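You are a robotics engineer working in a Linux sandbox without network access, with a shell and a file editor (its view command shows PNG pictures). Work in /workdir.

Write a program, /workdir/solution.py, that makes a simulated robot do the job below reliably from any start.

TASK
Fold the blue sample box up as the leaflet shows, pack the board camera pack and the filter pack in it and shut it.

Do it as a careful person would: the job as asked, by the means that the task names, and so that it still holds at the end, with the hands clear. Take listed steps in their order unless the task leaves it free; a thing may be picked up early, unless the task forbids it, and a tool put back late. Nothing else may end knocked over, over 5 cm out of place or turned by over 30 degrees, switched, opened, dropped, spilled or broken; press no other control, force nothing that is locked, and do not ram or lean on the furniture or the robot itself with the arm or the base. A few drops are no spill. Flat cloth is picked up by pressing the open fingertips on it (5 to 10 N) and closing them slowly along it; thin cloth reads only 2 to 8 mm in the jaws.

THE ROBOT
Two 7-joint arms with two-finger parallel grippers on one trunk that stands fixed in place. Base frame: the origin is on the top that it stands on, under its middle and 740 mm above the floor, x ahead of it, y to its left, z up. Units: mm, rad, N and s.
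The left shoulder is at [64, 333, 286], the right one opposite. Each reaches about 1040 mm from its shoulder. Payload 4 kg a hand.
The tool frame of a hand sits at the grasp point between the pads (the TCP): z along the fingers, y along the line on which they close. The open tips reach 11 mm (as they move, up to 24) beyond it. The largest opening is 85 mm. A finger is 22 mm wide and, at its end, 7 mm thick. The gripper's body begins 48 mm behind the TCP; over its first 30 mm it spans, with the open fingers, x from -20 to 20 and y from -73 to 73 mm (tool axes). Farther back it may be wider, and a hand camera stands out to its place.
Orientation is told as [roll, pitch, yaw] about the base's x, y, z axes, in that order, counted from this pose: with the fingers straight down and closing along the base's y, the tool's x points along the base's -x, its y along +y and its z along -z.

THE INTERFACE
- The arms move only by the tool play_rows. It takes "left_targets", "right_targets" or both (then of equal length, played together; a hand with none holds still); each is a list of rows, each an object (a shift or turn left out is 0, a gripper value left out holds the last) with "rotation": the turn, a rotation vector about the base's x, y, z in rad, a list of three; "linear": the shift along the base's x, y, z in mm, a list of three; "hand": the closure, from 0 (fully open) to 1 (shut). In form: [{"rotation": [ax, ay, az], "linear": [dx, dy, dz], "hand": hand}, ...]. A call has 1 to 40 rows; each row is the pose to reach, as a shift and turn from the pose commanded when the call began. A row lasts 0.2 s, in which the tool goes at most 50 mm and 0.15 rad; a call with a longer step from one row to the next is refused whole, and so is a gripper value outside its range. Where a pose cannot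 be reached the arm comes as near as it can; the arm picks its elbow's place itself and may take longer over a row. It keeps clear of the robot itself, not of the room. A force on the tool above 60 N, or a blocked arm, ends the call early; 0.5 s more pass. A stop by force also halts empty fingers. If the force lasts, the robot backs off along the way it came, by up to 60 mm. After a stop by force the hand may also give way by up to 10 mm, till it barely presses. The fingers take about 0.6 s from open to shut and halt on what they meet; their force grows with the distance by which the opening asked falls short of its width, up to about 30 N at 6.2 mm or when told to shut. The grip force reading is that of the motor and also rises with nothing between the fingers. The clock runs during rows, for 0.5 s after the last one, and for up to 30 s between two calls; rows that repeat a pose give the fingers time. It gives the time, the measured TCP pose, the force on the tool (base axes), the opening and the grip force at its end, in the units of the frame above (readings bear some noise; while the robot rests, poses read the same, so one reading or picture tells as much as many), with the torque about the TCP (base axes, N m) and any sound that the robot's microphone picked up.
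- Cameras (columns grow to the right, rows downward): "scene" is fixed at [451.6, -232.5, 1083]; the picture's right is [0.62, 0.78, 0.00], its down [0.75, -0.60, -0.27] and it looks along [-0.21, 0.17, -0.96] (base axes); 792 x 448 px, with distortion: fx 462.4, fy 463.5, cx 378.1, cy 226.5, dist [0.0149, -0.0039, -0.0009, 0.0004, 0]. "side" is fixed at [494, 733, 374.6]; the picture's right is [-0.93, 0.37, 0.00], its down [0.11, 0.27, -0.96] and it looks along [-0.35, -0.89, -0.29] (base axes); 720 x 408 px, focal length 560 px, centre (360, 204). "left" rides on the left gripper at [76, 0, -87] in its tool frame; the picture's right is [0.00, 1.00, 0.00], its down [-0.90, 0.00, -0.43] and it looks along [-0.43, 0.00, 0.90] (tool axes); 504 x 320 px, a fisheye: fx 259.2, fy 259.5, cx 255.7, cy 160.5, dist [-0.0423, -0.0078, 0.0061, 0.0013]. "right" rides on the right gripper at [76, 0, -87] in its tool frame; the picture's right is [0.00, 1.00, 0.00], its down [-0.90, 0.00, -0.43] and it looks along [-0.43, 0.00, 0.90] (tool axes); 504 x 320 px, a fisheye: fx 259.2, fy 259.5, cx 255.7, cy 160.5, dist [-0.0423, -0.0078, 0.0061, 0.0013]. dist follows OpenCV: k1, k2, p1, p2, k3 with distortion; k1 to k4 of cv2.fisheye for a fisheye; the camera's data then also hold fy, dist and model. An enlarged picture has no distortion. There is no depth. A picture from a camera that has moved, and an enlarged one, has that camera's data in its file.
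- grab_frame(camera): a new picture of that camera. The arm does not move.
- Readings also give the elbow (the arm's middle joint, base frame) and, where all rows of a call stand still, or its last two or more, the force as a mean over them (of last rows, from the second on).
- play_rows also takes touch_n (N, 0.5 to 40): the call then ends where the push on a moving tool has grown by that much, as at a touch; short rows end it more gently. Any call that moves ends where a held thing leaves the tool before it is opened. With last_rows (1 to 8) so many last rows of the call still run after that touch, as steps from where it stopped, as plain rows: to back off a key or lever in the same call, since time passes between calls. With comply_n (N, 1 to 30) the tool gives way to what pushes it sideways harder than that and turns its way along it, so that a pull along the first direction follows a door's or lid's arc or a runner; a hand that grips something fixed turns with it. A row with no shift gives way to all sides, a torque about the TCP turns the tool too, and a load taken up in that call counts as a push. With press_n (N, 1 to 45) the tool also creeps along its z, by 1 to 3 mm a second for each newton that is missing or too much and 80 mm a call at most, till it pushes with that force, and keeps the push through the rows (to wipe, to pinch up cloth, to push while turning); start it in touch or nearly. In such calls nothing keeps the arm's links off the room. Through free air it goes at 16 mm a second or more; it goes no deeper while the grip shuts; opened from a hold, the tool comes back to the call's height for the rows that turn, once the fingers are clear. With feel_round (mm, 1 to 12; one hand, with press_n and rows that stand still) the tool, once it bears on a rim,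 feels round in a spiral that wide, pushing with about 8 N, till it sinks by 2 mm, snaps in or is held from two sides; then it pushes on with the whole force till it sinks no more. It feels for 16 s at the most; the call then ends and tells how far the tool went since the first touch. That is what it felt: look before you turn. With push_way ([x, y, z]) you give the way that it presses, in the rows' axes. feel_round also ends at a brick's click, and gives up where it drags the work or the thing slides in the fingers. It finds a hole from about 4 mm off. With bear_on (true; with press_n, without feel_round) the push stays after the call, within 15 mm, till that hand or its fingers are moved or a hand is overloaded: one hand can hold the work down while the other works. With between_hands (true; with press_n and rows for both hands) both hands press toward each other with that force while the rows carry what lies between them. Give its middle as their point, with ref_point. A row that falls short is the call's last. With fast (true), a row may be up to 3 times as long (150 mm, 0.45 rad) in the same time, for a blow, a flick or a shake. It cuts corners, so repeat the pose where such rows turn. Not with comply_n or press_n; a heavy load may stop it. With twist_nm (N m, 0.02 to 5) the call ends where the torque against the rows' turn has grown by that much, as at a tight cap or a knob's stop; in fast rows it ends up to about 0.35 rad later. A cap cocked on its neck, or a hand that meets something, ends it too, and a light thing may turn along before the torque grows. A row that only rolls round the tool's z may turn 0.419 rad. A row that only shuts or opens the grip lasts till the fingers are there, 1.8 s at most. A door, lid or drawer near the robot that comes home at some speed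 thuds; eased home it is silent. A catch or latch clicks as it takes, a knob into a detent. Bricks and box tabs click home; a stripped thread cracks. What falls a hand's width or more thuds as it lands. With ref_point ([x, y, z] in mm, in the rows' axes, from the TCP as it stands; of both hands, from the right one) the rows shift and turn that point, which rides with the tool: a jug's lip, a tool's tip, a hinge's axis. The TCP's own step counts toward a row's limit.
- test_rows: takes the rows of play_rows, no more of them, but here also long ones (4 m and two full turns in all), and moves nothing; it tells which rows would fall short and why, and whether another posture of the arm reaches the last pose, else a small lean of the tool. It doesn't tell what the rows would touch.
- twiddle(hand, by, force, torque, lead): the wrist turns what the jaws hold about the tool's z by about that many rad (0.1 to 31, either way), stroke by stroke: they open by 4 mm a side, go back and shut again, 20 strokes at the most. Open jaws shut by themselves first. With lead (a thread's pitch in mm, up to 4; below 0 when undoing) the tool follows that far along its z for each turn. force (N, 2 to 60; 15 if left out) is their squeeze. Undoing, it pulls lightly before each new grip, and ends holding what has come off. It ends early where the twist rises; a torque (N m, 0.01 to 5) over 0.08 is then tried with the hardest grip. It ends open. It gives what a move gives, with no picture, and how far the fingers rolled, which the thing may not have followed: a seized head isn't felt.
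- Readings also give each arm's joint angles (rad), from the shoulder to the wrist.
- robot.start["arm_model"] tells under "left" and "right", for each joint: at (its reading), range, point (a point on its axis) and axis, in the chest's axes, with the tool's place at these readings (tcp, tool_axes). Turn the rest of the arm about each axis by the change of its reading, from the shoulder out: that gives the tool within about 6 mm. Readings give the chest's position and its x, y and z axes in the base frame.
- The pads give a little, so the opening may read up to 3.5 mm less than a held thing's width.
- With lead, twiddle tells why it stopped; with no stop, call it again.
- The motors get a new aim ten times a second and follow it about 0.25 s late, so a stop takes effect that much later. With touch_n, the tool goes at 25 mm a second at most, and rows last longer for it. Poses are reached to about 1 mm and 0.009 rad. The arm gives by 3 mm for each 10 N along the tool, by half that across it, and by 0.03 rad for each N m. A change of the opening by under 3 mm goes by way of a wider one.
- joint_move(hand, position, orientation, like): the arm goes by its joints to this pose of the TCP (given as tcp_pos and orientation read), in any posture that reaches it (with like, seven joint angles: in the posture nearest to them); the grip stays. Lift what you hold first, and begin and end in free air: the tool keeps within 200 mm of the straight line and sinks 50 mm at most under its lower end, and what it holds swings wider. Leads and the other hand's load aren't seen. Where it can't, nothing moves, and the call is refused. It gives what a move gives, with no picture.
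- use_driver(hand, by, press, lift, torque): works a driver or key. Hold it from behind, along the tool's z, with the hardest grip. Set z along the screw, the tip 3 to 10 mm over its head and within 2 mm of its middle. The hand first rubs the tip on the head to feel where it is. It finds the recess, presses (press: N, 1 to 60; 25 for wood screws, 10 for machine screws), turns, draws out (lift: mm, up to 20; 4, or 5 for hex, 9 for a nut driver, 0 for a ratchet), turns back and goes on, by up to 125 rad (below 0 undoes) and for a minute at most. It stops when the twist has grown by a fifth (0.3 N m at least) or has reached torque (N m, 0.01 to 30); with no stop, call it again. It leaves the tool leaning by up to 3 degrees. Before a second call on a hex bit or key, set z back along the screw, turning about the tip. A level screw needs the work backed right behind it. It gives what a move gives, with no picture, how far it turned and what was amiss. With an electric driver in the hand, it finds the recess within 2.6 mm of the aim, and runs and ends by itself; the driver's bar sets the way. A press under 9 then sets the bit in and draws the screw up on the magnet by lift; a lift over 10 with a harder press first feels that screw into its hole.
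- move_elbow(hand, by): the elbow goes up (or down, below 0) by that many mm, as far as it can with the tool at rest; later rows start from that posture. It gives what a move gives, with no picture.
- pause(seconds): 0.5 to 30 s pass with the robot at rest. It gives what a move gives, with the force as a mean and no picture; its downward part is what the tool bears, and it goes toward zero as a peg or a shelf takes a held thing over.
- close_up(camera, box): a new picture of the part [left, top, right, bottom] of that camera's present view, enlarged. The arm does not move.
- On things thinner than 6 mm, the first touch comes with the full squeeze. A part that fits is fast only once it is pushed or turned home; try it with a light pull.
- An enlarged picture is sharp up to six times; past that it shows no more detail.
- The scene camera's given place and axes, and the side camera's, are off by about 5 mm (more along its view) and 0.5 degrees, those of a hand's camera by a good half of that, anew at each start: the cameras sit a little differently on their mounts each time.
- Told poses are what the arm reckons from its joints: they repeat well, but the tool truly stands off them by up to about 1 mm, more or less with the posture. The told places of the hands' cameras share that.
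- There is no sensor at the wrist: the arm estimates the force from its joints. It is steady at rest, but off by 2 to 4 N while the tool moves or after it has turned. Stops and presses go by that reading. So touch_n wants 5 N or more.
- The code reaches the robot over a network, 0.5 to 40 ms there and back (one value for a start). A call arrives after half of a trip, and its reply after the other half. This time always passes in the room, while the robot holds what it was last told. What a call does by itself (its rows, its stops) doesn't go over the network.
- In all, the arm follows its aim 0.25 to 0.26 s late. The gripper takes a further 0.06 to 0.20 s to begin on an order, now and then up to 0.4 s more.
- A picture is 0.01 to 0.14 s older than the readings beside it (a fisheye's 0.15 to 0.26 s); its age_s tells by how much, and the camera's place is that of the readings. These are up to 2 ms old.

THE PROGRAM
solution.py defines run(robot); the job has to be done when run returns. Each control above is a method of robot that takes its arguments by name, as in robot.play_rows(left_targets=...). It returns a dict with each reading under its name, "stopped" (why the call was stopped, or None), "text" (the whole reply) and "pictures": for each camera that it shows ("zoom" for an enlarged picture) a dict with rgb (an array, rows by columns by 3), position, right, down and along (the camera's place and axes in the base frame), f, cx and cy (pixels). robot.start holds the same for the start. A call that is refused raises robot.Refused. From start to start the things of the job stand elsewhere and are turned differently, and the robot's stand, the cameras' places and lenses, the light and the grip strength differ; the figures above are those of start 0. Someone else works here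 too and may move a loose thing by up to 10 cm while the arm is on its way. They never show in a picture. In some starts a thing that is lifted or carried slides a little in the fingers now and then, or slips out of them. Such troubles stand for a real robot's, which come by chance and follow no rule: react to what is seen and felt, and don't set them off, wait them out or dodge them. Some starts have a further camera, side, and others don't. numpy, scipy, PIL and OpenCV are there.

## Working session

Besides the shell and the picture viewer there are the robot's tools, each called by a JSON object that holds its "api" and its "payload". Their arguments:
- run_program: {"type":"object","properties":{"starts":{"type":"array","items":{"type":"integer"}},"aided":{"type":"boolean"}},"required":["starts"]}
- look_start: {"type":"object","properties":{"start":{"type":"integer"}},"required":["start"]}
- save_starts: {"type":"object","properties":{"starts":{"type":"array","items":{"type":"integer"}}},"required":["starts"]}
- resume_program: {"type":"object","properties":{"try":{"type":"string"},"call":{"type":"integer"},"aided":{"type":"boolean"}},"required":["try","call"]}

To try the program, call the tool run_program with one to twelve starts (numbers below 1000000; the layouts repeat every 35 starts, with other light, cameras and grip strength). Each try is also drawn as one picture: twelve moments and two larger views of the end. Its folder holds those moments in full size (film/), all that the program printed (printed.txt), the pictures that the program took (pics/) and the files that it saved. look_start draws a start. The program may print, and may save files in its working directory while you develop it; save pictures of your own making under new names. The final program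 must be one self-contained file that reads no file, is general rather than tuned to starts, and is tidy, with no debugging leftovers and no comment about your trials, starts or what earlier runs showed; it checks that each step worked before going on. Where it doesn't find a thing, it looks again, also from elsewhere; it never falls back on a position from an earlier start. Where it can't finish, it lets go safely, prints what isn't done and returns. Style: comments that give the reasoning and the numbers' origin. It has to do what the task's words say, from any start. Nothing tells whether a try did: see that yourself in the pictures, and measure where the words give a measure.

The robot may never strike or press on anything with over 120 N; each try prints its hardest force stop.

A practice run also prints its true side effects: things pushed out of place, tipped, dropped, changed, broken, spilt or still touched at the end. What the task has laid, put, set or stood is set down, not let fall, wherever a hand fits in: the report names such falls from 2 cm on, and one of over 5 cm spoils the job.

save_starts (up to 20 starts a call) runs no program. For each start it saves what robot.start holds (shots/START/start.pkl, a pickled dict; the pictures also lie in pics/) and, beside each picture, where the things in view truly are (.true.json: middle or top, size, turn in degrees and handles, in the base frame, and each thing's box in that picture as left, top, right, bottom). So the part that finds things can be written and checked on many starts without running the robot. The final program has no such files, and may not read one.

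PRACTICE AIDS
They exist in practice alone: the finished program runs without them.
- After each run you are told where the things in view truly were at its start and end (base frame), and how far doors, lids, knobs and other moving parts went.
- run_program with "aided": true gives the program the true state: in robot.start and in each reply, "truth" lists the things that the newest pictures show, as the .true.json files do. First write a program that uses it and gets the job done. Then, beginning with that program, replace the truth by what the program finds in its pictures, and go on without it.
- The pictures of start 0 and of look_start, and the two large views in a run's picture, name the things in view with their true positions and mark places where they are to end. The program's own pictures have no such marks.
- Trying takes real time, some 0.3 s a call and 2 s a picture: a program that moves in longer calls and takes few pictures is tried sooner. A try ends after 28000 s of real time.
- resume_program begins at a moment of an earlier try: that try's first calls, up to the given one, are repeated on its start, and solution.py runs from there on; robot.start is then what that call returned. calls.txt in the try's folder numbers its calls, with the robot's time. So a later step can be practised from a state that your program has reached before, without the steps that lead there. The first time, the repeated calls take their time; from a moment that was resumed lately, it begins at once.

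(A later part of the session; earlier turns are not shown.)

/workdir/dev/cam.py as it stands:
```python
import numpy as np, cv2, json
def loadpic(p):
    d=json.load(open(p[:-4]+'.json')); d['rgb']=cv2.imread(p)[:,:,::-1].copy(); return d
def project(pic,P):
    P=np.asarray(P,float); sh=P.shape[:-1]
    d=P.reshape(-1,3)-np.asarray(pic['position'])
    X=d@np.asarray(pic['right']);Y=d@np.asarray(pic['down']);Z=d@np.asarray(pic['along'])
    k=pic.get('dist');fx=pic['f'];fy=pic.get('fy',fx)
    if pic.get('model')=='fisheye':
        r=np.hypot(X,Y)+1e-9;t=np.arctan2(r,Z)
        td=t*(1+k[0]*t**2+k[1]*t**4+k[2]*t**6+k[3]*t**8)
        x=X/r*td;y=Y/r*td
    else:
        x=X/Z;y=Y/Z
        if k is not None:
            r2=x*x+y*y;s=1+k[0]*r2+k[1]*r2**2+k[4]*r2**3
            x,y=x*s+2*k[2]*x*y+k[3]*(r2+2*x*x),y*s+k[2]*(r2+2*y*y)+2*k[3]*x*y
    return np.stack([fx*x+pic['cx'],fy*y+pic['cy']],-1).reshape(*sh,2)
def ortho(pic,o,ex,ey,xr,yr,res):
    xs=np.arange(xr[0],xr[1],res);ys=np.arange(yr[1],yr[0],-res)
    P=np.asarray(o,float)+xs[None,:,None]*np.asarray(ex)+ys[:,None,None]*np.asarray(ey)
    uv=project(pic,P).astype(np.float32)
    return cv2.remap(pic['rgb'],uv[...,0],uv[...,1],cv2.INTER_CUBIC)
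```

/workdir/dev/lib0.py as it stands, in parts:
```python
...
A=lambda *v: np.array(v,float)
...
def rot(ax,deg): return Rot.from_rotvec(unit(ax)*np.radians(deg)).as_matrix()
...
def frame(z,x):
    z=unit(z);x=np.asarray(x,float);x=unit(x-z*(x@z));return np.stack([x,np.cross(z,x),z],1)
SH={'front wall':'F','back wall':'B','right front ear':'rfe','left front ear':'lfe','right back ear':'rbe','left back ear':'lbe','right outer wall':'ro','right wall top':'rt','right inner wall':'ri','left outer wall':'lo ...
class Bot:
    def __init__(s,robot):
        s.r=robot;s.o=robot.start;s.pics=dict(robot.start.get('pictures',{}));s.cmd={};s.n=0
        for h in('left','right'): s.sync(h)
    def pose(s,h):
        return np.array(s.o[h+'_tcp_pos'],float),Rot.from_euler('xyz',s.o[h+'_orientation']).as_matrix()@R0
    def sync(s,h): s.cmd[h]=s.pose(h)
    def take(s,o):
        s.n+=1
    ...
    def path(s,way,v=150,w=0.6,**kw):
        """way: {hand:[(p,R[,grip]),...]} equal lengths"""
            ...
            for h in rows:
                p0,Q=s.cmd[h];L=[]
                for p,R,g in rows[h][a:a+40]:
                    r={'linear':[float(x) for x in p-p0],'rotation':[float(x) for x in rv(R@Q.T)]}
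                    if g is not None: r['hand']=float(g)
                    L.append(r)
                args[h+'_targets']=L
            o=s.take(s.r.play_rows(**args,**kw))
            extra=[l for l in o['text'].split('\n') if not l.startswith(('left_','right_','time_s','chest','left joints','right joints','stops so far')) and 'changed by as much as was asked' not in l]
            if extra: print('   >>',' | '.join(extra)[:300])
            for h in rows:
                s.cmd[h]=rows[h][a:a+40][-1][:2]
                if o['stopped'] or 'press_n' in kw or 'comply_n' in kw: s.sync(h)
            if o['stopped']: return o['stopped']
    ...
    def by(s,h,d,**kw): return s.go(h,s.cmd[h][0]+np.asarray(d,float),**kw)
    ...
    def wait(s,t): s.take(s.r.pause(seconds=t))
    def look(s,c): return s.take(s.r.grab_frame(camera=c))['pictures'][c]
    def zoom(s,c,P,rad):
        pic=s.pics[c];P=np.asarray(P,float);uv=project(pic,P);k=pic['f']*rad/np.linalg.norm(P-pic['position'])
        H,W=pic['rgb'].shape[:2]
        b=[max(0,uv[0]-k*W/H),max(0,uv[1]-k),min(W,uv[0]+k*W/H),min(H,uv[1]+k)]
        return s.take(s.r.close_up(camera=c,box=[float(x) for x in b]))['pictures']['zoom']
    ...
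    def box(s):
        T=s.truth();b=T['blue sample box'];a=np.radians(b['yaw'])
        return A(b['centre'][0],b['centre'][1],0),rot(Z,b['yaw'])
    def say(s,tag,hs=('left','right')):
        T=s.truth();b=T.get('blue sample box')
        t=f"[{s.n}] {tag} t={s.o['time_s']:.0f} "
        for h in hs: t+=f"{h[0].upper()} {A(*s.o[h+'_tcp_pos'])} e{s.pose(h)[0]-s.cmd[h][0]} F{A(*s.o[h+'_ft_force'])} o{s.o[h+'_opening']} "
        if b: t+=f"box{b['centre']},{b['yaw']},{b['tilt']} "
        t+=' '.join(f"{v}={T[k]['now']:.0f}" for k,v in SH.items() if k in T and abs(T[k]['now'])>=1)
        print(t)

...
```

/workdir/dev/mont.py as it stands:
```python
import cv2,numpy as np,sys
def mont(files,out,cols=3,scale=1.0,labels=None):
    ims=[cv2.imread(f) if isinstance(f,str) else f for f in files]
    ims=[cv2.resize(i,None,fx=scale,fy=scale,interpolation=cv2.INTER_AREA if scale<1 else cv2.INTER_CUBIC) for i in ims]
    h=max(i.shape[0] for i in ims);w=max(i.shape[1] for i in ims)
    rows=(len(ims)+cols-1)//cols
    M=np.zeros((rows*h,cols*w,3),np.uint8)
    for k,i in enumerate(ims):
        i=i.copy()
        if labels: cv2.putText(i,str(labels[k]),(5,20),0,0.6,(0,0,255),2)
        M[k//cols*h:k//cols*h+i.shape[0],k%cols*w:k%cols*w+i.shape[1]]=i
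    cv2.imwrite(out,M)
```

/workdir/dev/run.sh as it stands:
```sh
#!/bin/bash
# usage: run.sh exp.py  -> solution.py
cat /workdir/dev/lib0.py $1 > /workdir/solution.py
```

{"api": "run_program", "payload": {"starts": [11], "aided": true}}

```text
start 11: the program ran to its end; ended at 88 s after 64 calls; force stops 1, the hardest at 60 N; side effects: none; picture: runs/006_start11/film.png
truly, at the start (base frame, mm): blue sample box middle [219.0, -59.0, 2.0], turned 89.0 degrees; board camera pack middle [278.0, -364.0, 10.0], turned 178.0 degrees; blue sample box inside top [215.0, -59.0, 3.0], turned 89.0 degrees; filter pack middle [195.0, 237.0, 9.0], turned 119.0 degrees; blue sample box right front ear middle [304.0, 48.0, 2.0], turned to -0.0 degrees (shut 90.0, open 0.0); blue sample box front wall middle [303.0, -61.0, 2.0], turned to 0.0 degrees (shut 90.0, open 0.0); blue sample box left front ear middle [300.0, -169.0, 2.0], turned to -0.0 degrees (shut 90.0, open 0.0); blue sample box left inner wall middle [216.0, -245.0, 2.0], turned to 0.0 degrees (shut 90.0, open 0.0); blue sample box right wall top middle [222.0, 94.0, 2.0], turned to 0.0 degrees (shut 90.0, open 0.0); blue sample box right outer wall middle [221.0, 60.0, 2.0], turned to -0.0 degrees (shut 90.0, open 0.0); blue sample box right inner wall middle [222.0, 127.0, 2.0], turned to 0.0 degrees (shut 90.0, open 0.0); blue sample box left wall top middle [216.0, -212.0, 2.0], turned to 0.0 degrees (shut 90.0, open 0.0); blue sample box left outer wall middle [217.0, -178.0, 2.0], turned to -0.0 degrees (shut 90.0, open 0.0)
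truly, at the end (base frame, mm): blue sample box middle [209.0, -87.0, 2.0], turned 91.0 degrees; board camera pack middle [278.0, -364.0, 10.0], turned 178.0 degrees; blue sample box inside top [205.0, -87.0, 3.0], turned 91.0 degrees; filter pack middle [195.0, 237.0, 9.0], turned 119.0 degrees; blue sample box front wall middle [294.0, -85.0, 2.0], turned to 0.3 degrees (shut 90.0, open 0.0); blue sample box back wall middle [125.0, -88.0, 2.0], turned to 0.0 degrees (shut 90.0, open 0.0); blue sample box left outer wall middle [212.0, -206.0, 2.0], turned to 0.2 degrees (shut 90.0, open 0.0); blue sample box right outer wall middle [207.0, 32.0, 2.0], turned to 0.0 degrees (shut 90.0, open 0.0); blue sample box left front ear middle [295.0, -194.0, 2.0], turned to 0.4 degrees (shut 90.0, open 0.0); blue sample box right front ear middle [290.0, 24.0, 2.0], turned to 0.5 degrees (shut 90.0, open 0.0); blue sample box left back ear middle [128.0, -197.0, 2.0], turned to 0.5 degrees (shut 90.0, open 0.0); blue sample box right back ear middle [124.0, 20.0, 2.0], turned to 0.6 degrees (shut 90.0, open 0.0); blue sample box left wall top middle [212.0, -240.0, 2.0], turned to 0.0 degrees (shut 90.0, open 0.0); blue sample box right wall top middle [206.0, 66.0, 2.0], turned to 0.0 degrees (shut 90.0, open 0.0); blue sample box lid middle [42.0, -90.0, 2.0], turned to -0.0 degrees (shut 90.0, open 0.0); blue sample box left inner wall middle [213.0, -273.0, 2.0], turned to 0.0 degrees (shut 90.0, open 0.0)
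truly, parts that move: blue sample box right front ear turns from 90 (shut) to 0 (open) degrees: -0 at the start, -0 to 0.5 on the way, 0.5 at the end; blue sample box front wall turns from 90 (shut) to 0 (open) degrees: 0 at the start, 0 to 0.3 on the way, 0.3 at the end; blue sample box left front ear turns from 90 (shut) to 0 (open) degrees: -0 at the start, -0 to 0.4 on the way, 0.4 at the end; blue sample box left inner wall turns from 90 (shut) to 0 (open) degrees: 0 at the start, 0 to 0 on the way, 0 at the end; blue sample box right wall top turns from 90 (shut) to 0 (open) degrees: 0 at the start, -0.1 to 0 on the way, 0 at the end; blue sample box right outer wall turns from 90 (shut) to 0 (open) degrees: -0 at the start, -0 to 0.6 on the way, 0 at the end; blue sample box right inner wall turns from 90 (shut) to 0 (open) degrees: 0 at the start, 0 to 0 on the way, 0 at the end; blue sample box left wall top turns from 90 (shut) to 0 (open) degrees: 0 at the start, -0.1 to 0 on the way, 0 at the end
ar: 1, the hardest at 60 N | stopped in row 11 (left hand): the force on the tool changed by as much as was asked; the commanded pose now lies on the row's line, as far along as the tool got
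   >> stops so far: 1, the hardest at 60 N
   >> stops so far: 1, the hardest at 60 N
   >> stops so far: 1, the hardest at 60 N
   >> stops so far: 1, the hardest at 60 N
   >> stops so far: 1, the hardest at 60 N
shut8 [ 0. 17.] F[-1.  -4.1 14.7] [  1. -14.] F[-1.4  8.  17.5] [-15.  -4.] F[ 6.8  0.5 17.5] [13.  0.] F[-7.2  0.9 16.7] 0.0 90.0
   >> stops so far: 1, the hardest at 60 N
   >> stops so far: 1, the hardest at 60 N
   >> stops so far: 1, the hardest at 60 N | stopped in row 10 (left hand): the force on the tool changed by as much as was asked; the commanded pose now lies on the row's line, as far along as the tool got
   >> stops so far: 1, the hardest at 60 N
   >> stops so far: 1, the hardest at 60 N
   >> stops so far: 1, the hardest at 60 N
   >> stops so far: 1, the hardest at 60 N
   >> stops so far: 1, the hardest at 60 N
open tiltx20 [0. 8.] F[ 1.4 -0.6  1.8] [  0. -15.] F[1.2 2.9 3.6] [-14.  -4.] F[1.9 0.7 2.4] [12. -4.] F[-0.7  0.7  2.5] 86.1 90.0
   >> stops so far: 1, the hardest at 60 N
   >> stops so far: 1, the hardest at 60 N
   >> stops so far: 1, the hardest at 60 N | stopped in row 10 (left hand): the force on the tool changed by as much as was asked; the commanded pose now lies on the row's line, as far along as the tool got
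   >> stops so far: 1, the hardest at 60 N
   >> stops so far: 1, the hardest at 60 N
   >> stops so far: 1, the hardest at 60 N
   >> stops so far: 1, the hardest at 60 N
   >> stops so far: 1, the hardest at 60 N
shut tiltx20 [ 0. 14.] F[-0.5 -1.7  5. ] [  0. -18.] F[0.1 4.8 8.3] [-14.  -2.] F[3.7 0.5 6.9] [13. -2.] F[-4.5  2.6  9.5] 0.0 90.0
   >> stops so far: 1, the hardest at 60 N
   >> stops so far: 1, the hardest at 60 N
   >> stops so far: 1, the hardest at 60 N | stopped in row 12 (left hand): the force on the tool changed by as much as was asked; the commanded pose now lies on the row's line, as far along as the tool got
   >> stops so far: 1, the hardest at 60 N
   >> stops so far: 1, the hardest at 60 N
   >> stops so far: 1, the hardest at 60 N
   >> stops so far: 1, the hardest at 60 N
   >> stops so far: 1, the hardest at 60 N
open tilty20 [ 0. 17.] F[ 0.9 -3.2  7.1] [  0. -14.] F[1.  5.1 9.7] [-19.  -2.] F[3.1 0.4 6.8] [17. -1.] F[-2.5  0.7  8.3] 85.8 91.0
   >> stops so far: 1, the hardest at 60 N
```

```bash
cd /workdir; grep -v '>>' $(ls -d runs/* | tail -1)/printed.txt | cut -c1-250
```

```text
open4 [ 0. 14.] F[ 0.  -1.5  6.2] [  0. -12.] F[0.4 4.2 7.8] [-19.  -2.] F[3.6 0.1 6.8] [16. -1.] F[-2.8 -0.7  8.8] 86.1 89.0
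open8 [ 0. 13.] F[-0.2 -4.9 14.4] [  0. -10.] F[-0.1  1.6  3.7] [-12.  -1.] F[ 1.7 -0.4  4.3] [10. -1.] F[-0.9  0.5  4.8] 85.0 89.0
open4slow [ 0. 14.] F[ 0.3 -3.7  8.2] [  1. -12.] F[ 2.1  4.4 10.5] [-21.  -3.] F[3.2 0.1 9.5] [19.  0.] F[-3.5 -0.2  7.6] 86.4 90.0
shut4 [ 0. 14.] F[-0.1 -2.6  5.5] [  1. -14.] F[-0.8  4.6  9.6] [-13.  -3.] F[3.4 0.6 7.7] [10.  0.] F[-4.2  1.1  8.5] 0.0 90.0
shut8 [ 0. 17.] F[-1.  -4.1 14.7] [  1. -14.] F[-1.4  8.  17.5] [-15.  -4.] F[ 6.8  0.5 17.5] [13.  0.] F[-7.2  0.9 16.7] 0.0 90.0
open tiltx20 [0. 8.] F[ 1.4 -0.6  1.8] [  0. -15.] F[1.2 2.9 3.6] [-14.  -4.] F[1.9 0.7 2.4] [12. -4.] F[-0.7  0.7  2.5] 86.1 90.0
shut tiltx20 [ 0. 14.] F[-0.5 -1.7  5. ] [  0. -18.] F[0.1 4.8 8.3] [-14.  -2.] F[3.7 0.5 6.9] [13. -2.] F[-4.5  2.6  9.5] 0.0 90.0
open tilty20 [ 0. 17.] F[ 0.9 -3.2  7.1] [  0. -14.] F[1.  5.1 9.7] [-19.  -2.] F[3.1 0.4 6.8] [17. -1.] F[-2.5  0.7  8.3] 85.8 91.0
```

```bash
cd /workdir/dev; python3 - <<'E'
s=open('lib0.py').read()
s=s.replace("""if not l.startswith(('left_','right_','time_s','chest','left joints','right joints'))]""","""if not l.startswith(('left_','right_','time_s','chest','left joints','right joints','stops so far')) and 'changed by as much as was asked' not in l]""")
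s+='''
def tiplen(w): return 24-56.83+np.sqrt(57.15**2-(w/2-6)**2)
def G(w): return float(np.clip(1-w/85.3,0,1))
def at(P,R,pt): return (np.asarray(P,float)-R@np.asarray(pt,float),R)
'''
open('lib0.py','w').write(s)
E
cat > e3.py <<'E'
def run(robot):
    b=Bot(robot);c,Q=b.box()
    W=lambda p,R,g=None:(c+Q@np.asarray(p,float),Q@R,g)
    # holder
    Rh=frame(A(np.sin(.7),0,-np.cos(.7)),X)
    b.path({'right':[W(*at([-100,0,200],Rh,[0,0,24]),1),W(*at([0,20,20],Rh,[0,0,24]))]})
    b.by('right',[0,0,-25],touch_n=5,v=25);b.by('right',[0,0,-5]);b.say('hold')
    # lifter: camera toward +x box
    Rl=rot(Y,25)@rot(X,10)@frame(-Z,-X)
    Rl=rot(X,10)@frame(-Z,X)
    Rm=frame(-Z,-X)
    b.path({'left':[W([200,-150,200],Rm,0),W([200,-150,200],frame(-Z,-Y)),W([150,-150,200],Rl)]});b.say('pre')
    s=-1 if Rl[1,1]>0 else 1
    pt=A(0,s*42.5,11)
    x=25
    b.path({'left':[W(*at([x,-121,12],Rl,pt))]});b.say('over')
    b.by('left',[0,0,-15],touch_n=5,v=15);b.say('table');b.by('left',[0,0,.5]);
    b.by('left',Q@A(0,12,0),touch_n=6,v=10);b.say('edge')
    b.zoom('side',c+Q@A(0,-80,30),120)
    p,R=b.cmd['left'];P=Q.T@(p+R@pt-c);print(P)
    H=A(x,-54,1.5);P=P+A(0,.5,0)
    for a in (3,6,10,15,20,30,40):
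        b.path({'left':[W(*at(H+rot(X,-a)@(P-H),Rl,pt))]},v=25);b.say(f'arc{a}')
    b.look('scene')
    def push(a,r=50):
        d=rot(X,-a)@A(0,-r,-1.5)
        Rp=rot(X,min(45,max(10,a-80)))@frame(-Z,X)
        return W(*at(H+d,Rp,pt))
    for a in (60,90,110,130):
        b.path({'left':[push(k) for k in range(40,a+1,10)]},v=50);b.say(f'push{a}')
        b.path({'left':[push(k) for k in range(a,19,-10)]},v=50);b.say(f'rel{a}')
        b.wait(5);b.say(f'rel{a}')
    b.wait(30);b.say('30s')
E
./run.sh e3.py
```

```text
(no output)
```

{"api": "run_program", "payload": {"starts": [11], "aided": true}}

```text
start 11: the program ran to its end; ended at 98 s after 31 calls; force stops 0; side effects: none; picture: runs/007_start11/film.png
truly, at the start (base frame, mm): blue sample box middle [219.0, -59.0, 2.0], turned 89.0 degrees; board camera pack middle [278.0, -364.0, 10.0], turned 178.0 degrees; blue sample box inside top [215.0, -59.0, 3.0], turned 89.0 degrees; filter pack middle [195.0, 237.0, 9.0], turned 119.0 degrees; blue sample box right front ear middle [304.0, 48.0, 2.0], turned to -0.0 degrees (shut 90.0, open 0.0); blue sample box front wall middle [303.0, -61.0, 2.0], turned to 0.0 degrees (shut 90.0, open 0.0); blue sample box left front ear middle [300.0, -169.0, 2.0], turned to -0.0 degrees (shut 90.0, open 0.0); blue sample box left inner wall middle [216.0, -245.0, 2.0], turned to 0.0 degrees (shut 90.0, open 0.0); blue sample box right wall top middle [222.0, 94.0, 2.0], turned to 0.0 degrees (shut 90.0, open 0.0); blue sample box right outer wall middle [221.0, 60.0, 2.0], turned to -0.0 degrees (shut 90.0, open 0.0); blue sample box right inner wall middle [222.0, 127.0, 2.0], turned to 0.0 degrees (shut 90.0, open 0.0); blue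 sample box left wall top middle [216.0, -212.0, 2.0], turned to 0.0 degrees (shut 90.0, open 0.0); blue sample box left outer wall middle [217.0, -178.0, 2.0], turned to -0.0 degrees (shut 90.0, open 0.0)
truly, at the end (base frame, mm): blue sample box middle [213.0, -59.0, 2.0], turned 89.0 degrees; board camera pack middle [278.0, -364.0, 10.0], turned 178.0 degrees; blue sample box inside top [209.0, -59.0, 3.0], turned 89.0 degrees; filter pack middle [195.0, 237.0, 9.0], turned 119.0 degrees; blue sample box front wall middle [297.0, -60.0, 2.0], turned to -0.0 degrees (shut 90.0, open 0.0); blue sample box right front ear middle [298.0, 48.0, 2.0], turned to 0.0 degrees (shut 90.0, open 0.0); blue sample box right outer wall middle [215.0, 60.0, 2.0], turned to 0.0 degrees (shut 90.0, open 0.0); blue sample box left front ear middle [295.0, -169.0, 2.0], turned to 0.0 degrees (shut 90.0, open 0.0); blue sample box right wall top middle [215.0, 94.0, 2.0], turned to -0.0 degrees (shut 90.0, open 0.0); blue sample box back wall middle [128.0, -58.0, 2.0], turned to 0.0 degrees (shut 90.0, open 0.0); blue sample box left outer wall middle [211.0, -178.0, 2.0], turned to 0.0 degrees (shut 90.0, open 0.0); blue sample box right back ear middle [132.0, 51.0, 2.0], turned to 0.0 degrees (shut 90.0, open 0.0); blue sample box right inner wall middle [216.0, 127.0, 2.0], turned to -0.0 degrees (shut 90.0, open 0.0); blue sample box left wall top middle [211.0, -212.0, 2.0], turned to -0.0 degrees (shut 90.0, open 0.0); blue sample box left inner wall middle [210.0, -245.0, 2.0], turned to -0.0 degrees (shut 90.0, open 0.0); blue sample box left back ear middle [128.0, -167.0, 2.0], turned to 0.0 degrees (shut 90.0, open 0.0)
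truly, parts that move: blue sample box right front ear turns from 90 (shut) to 0 (open) degrees: -0 at the start, -0 to -0 on the way, 0 at the end; blue sample box front wall turns from 90 (shut) to 0 (open) degrees: 0 at the start, 0 to 0 on the way, -0 at the end; blue sample box left front ear turns from 90 (shut) to 0 (open) degrees: -0 at the start, -0 to -0 on the way, 0 at the end; blue sample box left inner wall turns from 90 (shut) to 0 (open) degrees: 0 at the start, 0 to 0 on the way, -0 at the end; blue sample box right wall top turns from 90 (shut) to 0 (open) degrees: 0 at the start, 0 to 0 on the way, -0 at the end; blue sample box right outer wall turns from 90 (shut) to 0 (open) degrees: -0 at the start, -0 to -0 on the way, 0 at the end; blue sample box right inner wall turns from 90 (shut) to 0 (open) degrees: 0 at the start, 0 to 0 on the way, -0 at the end; blue sample box left wall top turns from 90 (shut) to 0 (open) degrees: 0 at the start, 0 to 0 on the way, -0 at the end
L [275.3 -34.9  54.4] e[0.2 0.4 0.1] F[ 0.8  1.1 -0.5] o85.0 R [ 244.5 -193.9  189.4] e[  45.8 -119.8  181. ] F[-0.4  3.1  0.2] o0.0 box[213.0, -59.0, 2.0],89.0,0 
[19] push60 t=28 L [259.8 -34.2  62.4] e[0.  0.5 0.1] F[-0.6  0.9 -0.6] o85.0 R [ 244.5 -193.9  189.4] e[  45.8 -119.8  181. ] F[-0.5  2.6  0.2] o0.0 box[213.0, -59.0, 2.0],89.0,0 
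[20] rel60 t=29 L [281.  -35.3  35.5] e[ 0.  -0.2  0.1] F[0.6 0.5 0.5] o85.0 R [ 244.5 -193.9  189.5] e[  45.8 -119.8  181.1] F[-0.4  2.5  0.2] o0.0 box[213.0, -59.0, 2.0],89.0,0 
[21] rel60 t=35 L [281.7 -35.2  35.4] e[ 0.7 -0.1 -0. ] F[1.1 0.  0.3] o85.0 R [ 244.5 -193.9  189.5] e[  45.8 -119.8  181.1] F[ 0.5  3.1 -0.6] o0.0 box[213.0, -59.0, 2.0],89.0,0 
[22] push90 t=37 L [235.2 -33.7  70.1] e[0.2 0.6 0.4] F[ 0.5  1.1 -0.1] o85.0 R [ 244.5 -193.9  189.5] e[  45.8 -119.8  181.1] F[0.3 2.6 0.2] o0.0 box[213.0, -59.0, 2.0],89.0,0 
[23] rel90 t=39 L [281.2 -35.1  35.3] e[ 0.2 -0.  -0.1] F[ 0.3 -0.3  0.9] o85.0 R [ 244.5 -193.9  189.5] e[  45.8 -119.8  181.1] F[-0.4  2.5  0.4] o0.0 box[213.0, -59.0, 2.0],89.0,0 
[24] rel90 t=44 L [281.  -35.1  35.6] e[ 0.  -0.   0.2] F[ 0.  -0.2  0.5] o85.0 R [ 244.5 -193.9  189.5] e[  45.8 -119.8  181.1] F[0.8 2.2 0. ] o0.0 box[213.0, -59.0, 2.0],89.0,0 
[25] push110 t=47 L [226.6 -34.2  80.2] e[ 0.2 -0.1  0.4] F[0.2 1.  0.4] o85.0 R [ 244.6 -193.9  189.5] e[  45.9 -119.8  181.1] F[0.4 0.1 0.9] o0.0 box[213.0, -59.0, 2.0],89.0,0 
[26] rel110 t=50 L [281.1 -35.   35.4] e[ 0.1  0.1 -0. ] F[0.4 1.7 1.1] o85.0 R [ 244.5 -193.9  189.4] e[  45.8 -119.8  181. ] F[-0.7  1.1  0.5] o0.0 box[213.0, -59.0, 2.0],89.0,0 
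[27] rel110 t=56 L [281.  -35.   35.3] e[ 0.   0.1 -0.1] F[0.  1.1 1.3] o85.0 R [ 244.5 -193.9  189.4] e[  45.8 -119.8  181. ] F[-0.4  0.3 -0.2] o0.0 box[213.0, -59.0, 2.0],89.0,0 
[28] push130 t=59 L [220.3 -33.7  79.3] e[0.1 0.3 0.7] F[-0.9  0.2  0.7] o85.0 R [ 244.5 -193.9  189.4] e[  45.8 -119.8  181. ] F[-1.1  0.7 -0.9] o0.0 box[213.0, -59.0, 2.0],89.0,0 
[29] rel130 t=62 L [281.3 -35.   35.8] e[0.3 0.1 0.4] F[0.1 1.4 1.5] o85.0 R [ 244.5 -193.9  189.4] e[  45.8 -119.8  181. ] F[0.2 1.3 0.6] o0.0 box[213.0, -59.0, 2.0],89.0,0 
[30] rel130 t=68 L [281.  -34.9  35.9] e[0.  0.2 0.5] F[-0.1  1.6  1.4] o85.0 R [ 244.5 -193.9  189.4] e[  45.8 -119.8  181. ] F[-0.3  0.3 -0.3] o0.0 box[213.0, -59.0, 2.0],89.0,0 
[31] 30s t=98 L [281.  -34.9  35.9] e[0.  0.2 0.5] F[-0.2  1.8  0.1] o85.0 R [ 244.5 -193.9  189.5] e[  45.8 -119.8  181.1] F[0.8 1.9 0.6] o0.0 box[213.0, -59.0, 2.0],89.0,0
```

```bash
cd /workdir; head -c 4500 $(ls -d runs/* | tail -1)/printed.txt | cut -c1-250
```

```text
   >> right hand out of reach, approached as far as the arm can: row 14 (row 14: the arm would meet the robot's body; short by 9.0 mm and 0.035 rad)
[3] hold t=6 L [536.8  85.7 269.2] e[0. 0. 0.] F[-0.6 -0.9  0.9] o85.0 R [ 244.6 -193.9  189.3] e[  45.9 -119.8  180.9] F[0.9 2.3 0.5] o0.0 box[219.0, -59.0, 2.0],89.0,0 
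[5] pre t=15 L [371.9  88.  200.7] e[ 0.3 -0.4  0.7] F[0.2 0.1 0.8] o85.0 R [ 244.5 -193.9  189.5] e[  45.8 -119.8  181.1] F[ 0.8  2.2 -1.8] o0.0 box[219.0, -59.0, 2.0],89.0,0 
[6] over t=17 L [299.9 -36.2  30.2] e[-0.6 -0.8 -0. ] F[-0.3  1.9  1. ] o85.0 R [ 244.5 -193.9  189.4] e[  45.8 -119.8  181. ] F[ 0.9  2.8 -1.5] o0.0 box[219.0, -59.0, 2.0],89.0,0 
[7] table t=19 L [300.1 -35.7  18.9] e[0. 0. 0.] F[-0.1 -2.5  0.8] o85.0 R [ 244.5 -193.9  189.4] e[  45.8 -119.8  181. ] F[ 0.8  2.6 -2.1] o0.0 box[219.0, -59.0, 2.0],89.0,0 
[9] edge t=21 L [288.1 -35.4  19.2] e[-0.   0.1 -0.2] F[0.5 0.9 0.2] o85.0 R [ 244.5 -193.9  189.5] e[  45.8 -119.8  181.1] F[ 0.5  2.9 -1.3] o0.0 box[213.0, -59.0, 2.0],89.0,0 
[  24.7 -108.6    1.2]
[11] arc3 t=22 L [287.8 -34.9  22.5] e[0.2 0.6 0.2] F[0.6 0.8 0.6] o85.0 R [ 244.5 -193.9  189.4] e[  45.8 -119.8  181. ] F[ 0.5  2.1 -0.9] o0.0 box[213.0, -59.0, 2.0],89.0,0 
[12] arc6 t=23 L [287.6 -34.6  25.3] e[0.3 0.9 0.2] F[0.  0.1 0.2] o85.0 R [ 244.5 -193.9  189.4] e[  45.8 -119.8  181. ] F[ 0.4  2.8 -0.8] o0.0 box[213.0, -59.0, 2.0],89.0,0 
[13] arc10 t=23 L [287.3 -34.8  29.3] e[0.5 0.7 0.5] F[-0.3 -0.3 -0.2] o85.0 R [ 244.5 -193.9  189.5] e[  45.8 -119.8  181.1] F[ 0.8  2.6 -0.7] o0.0 box[213.0, -59.0, 2.0],89.0,0 
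[14] arc15 t=24 L [286.  -35.6  33.7] e[ 0.2 -0.1  0.3] F[-0.5  0.8  0.2] o85.0 R [ 244.5 -193.9  189.5] e[  45.8 -119.8  181.1] F[ 0.6  2.6 -0.6] o0.0 box[213.0, -59.0, 2.0],89.0,0 
[15] arc20 t=25 L [284.8 -35.3  37.8] e[ 0.4  0.1 -0.2] F[-0.3  0.8 -0.4] o85.0 R [ 244.5 -193.9  189.4] e[  45.8 -119.8  181. ] F[ 0.6  3.  -0.5] o0.0 box[213.0, -59.0, 2.0],89.0,0 
[16] arc30 t=26 L [280.7 -34.9  46.6] e[0.2 0.5 0.1] F[-0.7  1.3 -0.6] o85.0 R [ 244.5 -193.9  189.5] e[  45.8 -119.8  181.1] F[-0.1  2.8 -0.2] o0.0 box[213.0, -59.0, 2.0],89.0,0 
[17] arc40 t=27 L [275.3 -34.9  54.4] e[0.2 0.4 0.1] F[ 0.8  1.1 -0.5] o85.0 R [ 244.5 -193.9  189.4] e[  45.8 -119.8  181. ] F[-0.4  3.1  0.2] o0.0 box[213.0, -59.0, 2.0],89.0,0 
[19] push60 t=28 L [259.8 -34.2  62.4] e[0.  0.5 0.1] F[-0.6  0.9 -0.6] o85.0 R [ 244.5 -193.9  189.4] e[  45.8 -119.8  181. ] F[-0.5  2.6  0.2] o0.0 box[213.0, -59.0, 2.0],89.0,0 
[20] rel60 t=29 L [281.  -35.3  35.5] e[ 0.  -0.2  0.1] F[0.6 0.5 0.5] o85.0 R [ 244.5 -193.9  189.5] e[  45.8 -119.8  181.1] F[-0.4  2.5  0.2] o0.0 box[213.0, -59.0, 2.0],89.0,0 
[21] rel60 t=35 L [281.7 -35.2  35.4] e[ 0.7 -0.1 -0. ] F[1.1 0.  0.3] o85.0 R [ 244.5 -193.9  189.5] e[  45.8 -119.8  181.1] F[ 0.5  3.1 -0.6] o0.0 box[213.0, -59.0, 2.0],89.0,0 
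[22] push90 t=37 L [235.2 -33.7  70.1] e[0.2 0.6 0.4] F[ 0.5  1.1 -0.1] o85.0 R [ 244.5 -193.9  189.5] e[  45.8 -119.8  181.1] F[0.3 2.6 0.2] o0.0 box[213.0, -59.0, 2.0],89.0,0 
[23] rel90 t=39 L [281.2 -35.1  35.3] e[ 0.2 -0.  -0.1] F[ 0.3 -0.3  0.9] o85.0 R [ 244.5 -193.9  189.5] e[  45.8 -119.8  181.1] F[-0.4  2.5  0.4] o0.0 box[213.0, -59.0, 2.0],89.0,0 
[24] rel90 t=44 L [281.  -35.1  35.6] e[ 0.  -0.   0.2] F[ 0.  -0.2  0.5] o85.0 R [ 244.5 -193.9  189.5] e[  45.8 -119.8  181.1] F[0.8 2.2 0. ] o0.0 box[213.0, -59.0, 2.0],89.0,0 
[25] push110 t=47 L [226.6 -34.2  80.2] e[ 0.2 -0.1  0.4] F[0.2 1.  0.4] o85.0 R [ 244.6 -193.9  189.5] e[  45.9 -119.8  181.1] F[0.4 0.1 0.9] o0.0 box[213.0, -59.0, 2.0],89.0,0 
[26] rel110 t=50 L [281.1 -35.   35.4] e[ 0.1  0.1 -0. ] F[0.4 1.7 1.1] o85.0 R [ 244.5 -193.9  189.4] e[  45.8 -119.8  181. ] F[-0.7  1.1  0.5] o0.0 box[213.0, -59.0, 2.0],89.0,0 
[27] rel110 t=56 L [281.  -35.   35.3] e[ 0.   0.1 -0.1] F[0.  1.1 1.3] o85.0 R [ 244.5 -193.9  189.4] e[  45.8 -119.8  181. ] F[-0.4  0.3 -0.2] o0.0 box[213.0, -59.0, 2.0],89.0,0 
[28] push130 t=59 L [220.3 -33.7  79.3] e[0.1 0.3 0.7] F[-0.9  0.2  0.7] o85.0 R [ 244.5 -193.9  189.4] e[  45.8 -119.8  181. ] F[-1.1  0.7 -0.9] o0.0 box[213.0, -59.0, 2.0],89.0,0 
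[29] rel130 t=62 L [281.3 -35.   35.8] e[0.3 0.1 0.4] F[0.1 1.4 1.5] o85.0 R [ 244.5 -193.9  189.4] e[  45.8 -119.8  181. ] F[0.2 1.3 0.6] o0.0 box[213.0, -59.0, 2.0],89.0,0 
[30] rel130 t=68 L [281.  -34.9  35.9] e[0.  0.2 0.5] F[-0.1  1.6  1.4] o85.0 R [ 244.5 -193.9  189.4] e[  45.8 -119.8  181. ] F[-0.3  0.3 -0.3] o0.0 box[213.0, -59.0, 2.0],89.0,0 
[31] 30s t=98 L [281.  -34
```

```bash
cd /workdir/dev
python3 - <<'E'
s=open('lib0.py').read()
s=s.replace("""if o['stopped'] or 'press_n'""","""if o['stopped'] or h+' hand out of reach' in o['text'] or 'press_n'""")
s=s.replace("""for h in hs: t+=f"{h[0].upper()} {A(*s.o[h+'_tcp_pos'])} e{s.pose(h)[0]-s.cmd[h][0]} F{A(*s.o[h+'_ft_force'])} o{s.o[h+'_opening']} \"""",
"""for h in hs: t+=f"{h[0].upper()} e{fm(s.pose(h)[0]-s.cmd[h][0])} F{fm(s.o[h+'_ft_force'])} o{s.o[h+'_opening']:.0f} \"""")
s=s.replace("""t+=f"box{b['centre']},{b['yaw']},{b['tilt']} \"""","""t+=f"box{fm(b['centre'],0)}{b['yaw']:.0f},{b['tilt']:.0f} \"""")
s=s.replace("class Bot:","def fm(v,n=1): return '('+' '.join(f'{x:.{n}f}' for x in v)+')'\nclass Bot:")
open('lib0.py','w').write(s)
s=open('e3.py').read()
s=s.replace("Rh=frame(A(np.sin(.7),0,-np.cos(.7)),X)","Rh=frame(A(np.sin(.2),0,-np.cos(.2)),Y)")
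s=s.replace("[-100,0,200]","[-40,-20,150]").replace("[0,20,20]","[-20,20,20]")
s=s.replace("x=25","x=20").replace("Rl=rot(X,10)@frame(-Z,X)","Rl=rot(X,10)@rot(Y,12)@frame(-Z,X)")
s=s.replace("rot(X,min(45,max(10,a-80)))@frame(-Z,X)","rot(X,min(35,max(10,a-80)))@rot(Y,12)@frame(-Z,X)")
s=s.replace("b.say(f'arc{a}')","b.say(f'arc{a}',['left'])").replace("b.say(f'push{a}')","b.say(f'push{a}',['left'])").replace("b.say(f'rel{a}')","b.say(f'rel{a}',[])")
s+="    print('.'*2500)\n"
open('e3.py','w').write(s)
E
sed -i "s/print('.'\*2500)/print(' '*3000)/" e3.py
./run.sh e3.py; cat > p.sh <<'E'
#!/bin/bash
# print last n runs
for d in $(ls -d /workdir/runs/* | sort -V | tail -${1:-1}); do echo "== $d"; grep -v '^ *$' $d/printed.txt | cut -c1-${2:-220}; done; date
E
chmod +x p.sh
```

```text
(no output)
```

{"api": "run_program", "payload": {"starts": [11], "aided": true}}

```text
start 11: the program ran to its end; ended at 99 s after 31 calls; force stops 0; side effects: none; picture: runs/008_start11/film.png
truly, at the start (base frame, mm): blue sample box middle [219.0, -59.0, 2.0], turned 89.0 degrees; board camera pack middle [278.0, -364.0, 10.0], turned 178.0 degrees; blue sample box inside top [215.0, -59.0, 3.0], turned 89.0 degrees; filter pack middle [195.0, 237.0, 9.0], turned 119.0 degrees; blue sample box right front ear middle [304.0, 48.0, 2.0], turned to -0.0 degrees (shut 90.0, open 0.0); blue sample box front wall middle [303.0, -61.0, 2.0], turned to 0.0 degrees (shut 90.0, open 0.0); blue sample box left front ear middle [300.0, -169.0, 2.0], turned to -0.0 degrees (shut 90.0, open 0.0); blue sample box left inner wall middle [216.0, -245.0, 2.0], turned to 0.0 degrees (shut 90.0, open 0.0); blue sample box right wall top middle [222.0, 94.0, 2.0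], turned to 0.0 degrees (shut 90.0, open 0.0); blue sample box right outer wall middle [221.0, 60.0, 2.0], turned to -0.0 degrees (shut 90.0, open 0.0); blue sample box right inner wall middle [222.0, 127.0, 2.0], turned to 0.0 degrees (shut 90.0, open 0.0); blue sample box left wall top middle [216.0, -212.0, 2.0], turned to 0.0 degrees (shut 90.0, open 0.0); blue sample box left outer wall middle [217.0, -178.0, 2.0], turned to -0.0 degrees (shut 90.0, open 0.0)
truly, at the end (base frame, mm): blue sample box middle [212.0, -59.0, 2.0], turned 89.0 degrees; board camera pack middle [278.0, -364.0, 10.0], turned 178.0 degrees; blue sample box inside top [208.0, -59.0, 3.0], turned 89.0 degrees; filter pack middle [195.0, 237.0, 9.0], turned 119.0 degrees; blue sample box front wall middle [296.0, -60.0, 2.0], turned to -0.0 degrees (shut 90.0, open 0.0); blue sample box right front ear middle [297.0, 48.0, 2.0], turned to 0.0 degrees (shut 90.0, open 0.0); blue sample box back wall middle [128.0, -58.0, 2.0], turned to 0.0 degrees (shut 90.0, open 0.0); blue sample box left outer wall middle [211.0, -178.0, 2.0], turned to 0.0 degrees (shut 90.0, open 0.0); blue sample box right outer wall middle [214.0, 60.0, 2.0], turned to 0.0 degrees (shut 90.0, open 0.0); blue sample box left back ear middle [128.0, -167.0, 2.0], turned to 0.0 degrees (shut 90.0, open 0.0); blue sample box left front ear middle [294.0, -169.0, 2.0], turned to 0.0 degrees (shut 90.0, open 0.0); blue sample box left wall top middle [210.0, -212.0, 2.0], turned to -0.0 degrees (shut 90.0, open 0.0); blue sample box right wall top middle [214.0, 93.0, 2.0], turned to -0.0 degrees (shut 90.0, open 0.0); blue sample box left inner wall middle [210.0, -246.0, 2.0], turned to -0.0 degrees (shut 90.0,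 open 0.0); blue sample box right back ear middle [130.0, 50.0, 2.0], turned to 0.0 degrees (shut 90.0, open 0.0); blue sample box lid middle [45.0, -57.0, 2.0], turned to 0.0 degrees (shut 90.0, open 0.0)
truly, parts that move: blue sample box right front ear turns from 90 (shut) to 0 (open) degrees: -0 at the start, -0 to -0 on the way, 0 at the end; blue sample box front wall turns from 90 (shut) to 0 (open) degrees: 0 at the start, 0 to 0 on the way, -0 at the end; blue sample box left front ear turns from 90 (shut) to 0 (open) degrees: -0 at the start, -0 to -0 on the way, 0 at the end; blue sample box left inner wall turns from 90 (shut) to 0 (open) degrees: 0 at the start, 0 to 0 on the way, -0 at the end; blue sample box right wall top turns from 90 (shut) to 0 (open) degrees: 0 at the start, 0 to 0 on the way, -0 at the end; blue sample box right outer wall turns from 90 (shut) to 0 (open) degrees: -0 at the start, -0 to -0 on the way, 0 at the end; blue sample box right inner wall turns from 90 (shut) to 0 (open) degrees: 0 at the start, 0 to 0 on the way, 0 at the end; blue sample box left wall top turns from 90 (shut) to 0 (open) degrees: 0 at the start, 0 to 0 on the way, -0 at the end
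```

```bash
/workdir/dev/p.sh
```

```text
== /workdir/runs/008_start11
   >> right hand out of reach, approached as far as the arm can: row 18 (row 18: joint 4 at its end (1 is at the shoulder); short by 10.0 mm and 0.0 rad)
[3] hold t=7 L e(0.0 0.0 0.0) F(-0.5 -0.8 1.0) o85 R e(0.7 0.3 0.4) F(0.6 1.2 -0.5) o0 box(219 -59 2)89,0 
[5] pre t=16 L e(-0.2 0.2 0.1) F(1.1 0.5 -0.2) o85 R e(0.7 0.4 0.6) F(-0.4 1.2 -1.4) o0 box(219 -59 2)89,0 
[6] over t=18 L e(-0.4 -0.6 0.0) F(-0.6 0.7 0.9) o85 R e(0.7 0.4 0.5) F(-0.3 1.0 -1.5) o0 box(219 -59 2)89,0 
[7] table t=20 L e(0.0 0.0 0.0) F(0.3 0.6 1.6) o86 R e(0.7 0.4 0.6) F(0.0 0.5 -0.9) o0 box(219 -59 2)89,0 
[9] edge t=22 L e(0.9 -0.4 0.6) F(2.5 -1.1 2.2) o85 R e(0.7 0.4 0.6) F(0.0 0.6 -0.4) o0 box(214 -60 2)89,0 
[  19.8 -108.9    2.9]
[11] arc3 t=23 L e(-0.4 0.3 -0.5) F(0.6 -1.5 -0.5) o85 box(212 -59 2)89,0 
[12] arc6 t=24 L e(0.0 0.2 -0.1) F(0.7 -1.6 -0.9) o85 box(212 -59 2)89,0 
[13] arc10 t=24 L e(-0.2 0.6 0.2) F(0.1 -1.2 -0.1) o85 box(212 -59 2)89,0 
[14] arc15 t=25 L e(-0.2 0.5 -0.0) F(0.2 -1.5 -0.5) o85 box(212 -59 2)89,0 
[15] arc20 t=26 L e(0.0 -0.5 -0.3) F(0.2 -0.7 -0.8) o85 box(212 -59 2)89,0 
[16] arc30 t=27 L e(-0.3 -0.4 -0.1) F(1.2 -0.6 -0.9) o85 box(212 -59 2)89,0 
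[17] arc40 t=28 L e(0.7 0.2 -0.5) F(0.0 -0.4 -0.7) o85 box(212 -59 2)89,0 
[19] push60 t=29 L e(0.1 0.0 -0.3) F(1.0 -0.9 -1.4) o85 box(212 -59 2)89,0 
[20] rel60 t=30 box(212 -59 2)89,0 
[21] rel60 t=36 box(212 -59 2)89,0 
[22] push90 t=38 L e(0.4 1.0 -0.2) F(3.6 2.2 0.1) o85 box(212 -59 2)89,0 
[23] rel90 t=40 box(212 -59 2)89,0 
[24] rel90 t=45 box(212 -59 2)89,0 
[25] push110 t=48 L e(-2.1 0.1 -1.1) F(-2.6 0.8 -2.3) o85 box(212 -59 2)89,0 
[26] rel110 t=51 box(212 -59 2)89,0 
[27] rel110 t=57 box(212 -59 2)89,0 
[28] push130 t=60 L e(-0.1 -0.7 -0.1) F(0.3 -0.6 -0.4) o85 box(212 -59 2)89,0 
[29] rel130 t=63 box(212 -59 2)89,0 
[30] rel130 t=69 box(212 -59 2)89,0 
[31] 30s t=99 L e(0.1 -0.1 -0.4) F(0.5 -0.3 -0.4) o85 R e(0.6 0.3 0.6) F(0.2 0.3 0.8) o0 box(212 -59 2)89,0 
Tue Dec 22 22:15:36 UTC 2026
```

```bash
cd /workdir/dev; sed -i 's/np.sin(.2),0,-np.cos(.2)/np.sin(.1),0,-np.cos(.1)/; s/\[-20,20,20\]/[0,30,20]/; s/x=20/x=24/' e3.py; ./run.sh e3.py
```

```text
(no output)
```

{"api": "run_program", "payload": {"starts": [32], "aided": true}}

```text
start 32: the program ran to its end; ended at 99 s after 31 calls; force stops 3, the hardest at 65 N; side effects: sample box is still touched; picture: runs/009_start32/film.png
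truly, at the start (base frame, mm): blue sample box middle [251.0, -30.0, 2.0], turned 104.0 degrees; board camera pack middle [208.0, -333.0, 10.0], turned -120.0 degrees; blue sample box inside top [247.0, -31.0, 3.0], turned 104.0 degrees; filter pack middle [81.0, 159.0, 9.0], turned 98.0 degrees; blue sample box front wall middle [333.0, -10.0, 2.0], turned to 0.0 degrees (shut 90.0, open 0.0); blue sample box right front ear middle [307.0, 95.0, 2.0], turned to -0.0 degrees (shut 90.0, open 0.0); blue sample box left front ear middle [357.0, -116.0, 2.0], turned to -0.0 degrees (shut 90.0, open 0.0)
truly, at the end (base frame, mm): blue sample box middle [244.0, -34.0, 2.0], turned 104.0 degrees; board camera pack middle [208.0, -333.0, 10.0], turned -120.0 degrees; blue sample box inside top [240.0, -35.0, 3.0], turned 104.0 degrees; filter pack middle [81.0, 159.0, 9.0], turned 98.0 degrees; blue sample box back wall middle [162.0, -54.0, 2.0], turned to 0.0 degrees (shut 90.0, open 0.0); blue sample box front wall middle [326.0, -13.0, 2.0], turned to 0.1 degrees (shut 90.0, open 0.0); blue sample box right front ear middle [299.0, 92.0, 2.0], turned to 0.0 degrees (shut 90.0, open 0.0); blue sample box left back ear middle [190.0, -159.0, 2.0], turned to 0.0 degrees (shut 90.0, open 0.0); blue sample box left outer wall middle [273.0, -149.0, 2.0], turned to 0.0 degrees (shut 90.0, open 0.0); blue sample box right back ear middle [137.0, 52.0, 2.0], turned to 0.0 degrees (shut 90.0, open 0.0); blue sample box right outer wall middle [215.0, 82.0, 2.0], turned to 0.0 degrees (shut 90.0, open 0.0); blue sample box lid middle [82.0, -74.0, 2.0], turned to -0.0 degrees (shut 90.0, open 0.0); blue sample box left wall top middle [281.0, -182.0, 2.0], turned to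 -0.0 degrees (shut 90.0, open 0.0); blue sample box left front ear middle [351.0, -119.0, 2.0], turned to 0.0 degrees (shut 90.0, open 0.0); blue sample box right wall top middle [207.0, 115.0, 2.0], turned to -0.0 degrees (shut 90.0, open 0.0); blue sample box left lid wing middle [106.0, -171.0, 2.0], turned to 0.0 degrees (shut 90.0, open 0.0)
truly, parts that move: blue sample box front wall turns from 90 (shut) to 0 (open) degrees: 0 at the start, 0 to 0.1 on the way, 0.1 at the end; blue sample box right front ear turns from 90 (shut) to 0 (open) degrees: -0 at the start, -0 to -0 on the way, 0 at the end; blue sample box left front ear turns from 90 (shut) to 0 (open) degrees: -0 at the start, -0 to -0 on the way, 0 at the end; blue sample box back wall turns from 90 (shut) to 0 (open) degrees: -0 at the start, -0 to -0 on the way, 0 at the end; blue sample box left back ear turns from 90 (shut) to 0 (open) degrees: 0 at the start, 0 to 0 on the way, 0 at the end; blue sample box left outer wall turns from 90 (shut) to 0 (open) degrees: -0 at the start, -0 to -0 on the way, 0 at the end; blue sample box right back ear turns from 90 (shut) to 0 (open) degrees: 0 at the start, 0 to 0 on the way, 0 at the end; blue sample box right outer wall turns from 90 (shut) to 0 (open) degrees: -0 at the start, -0 to 0.1 on the way, 0 at the end
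```

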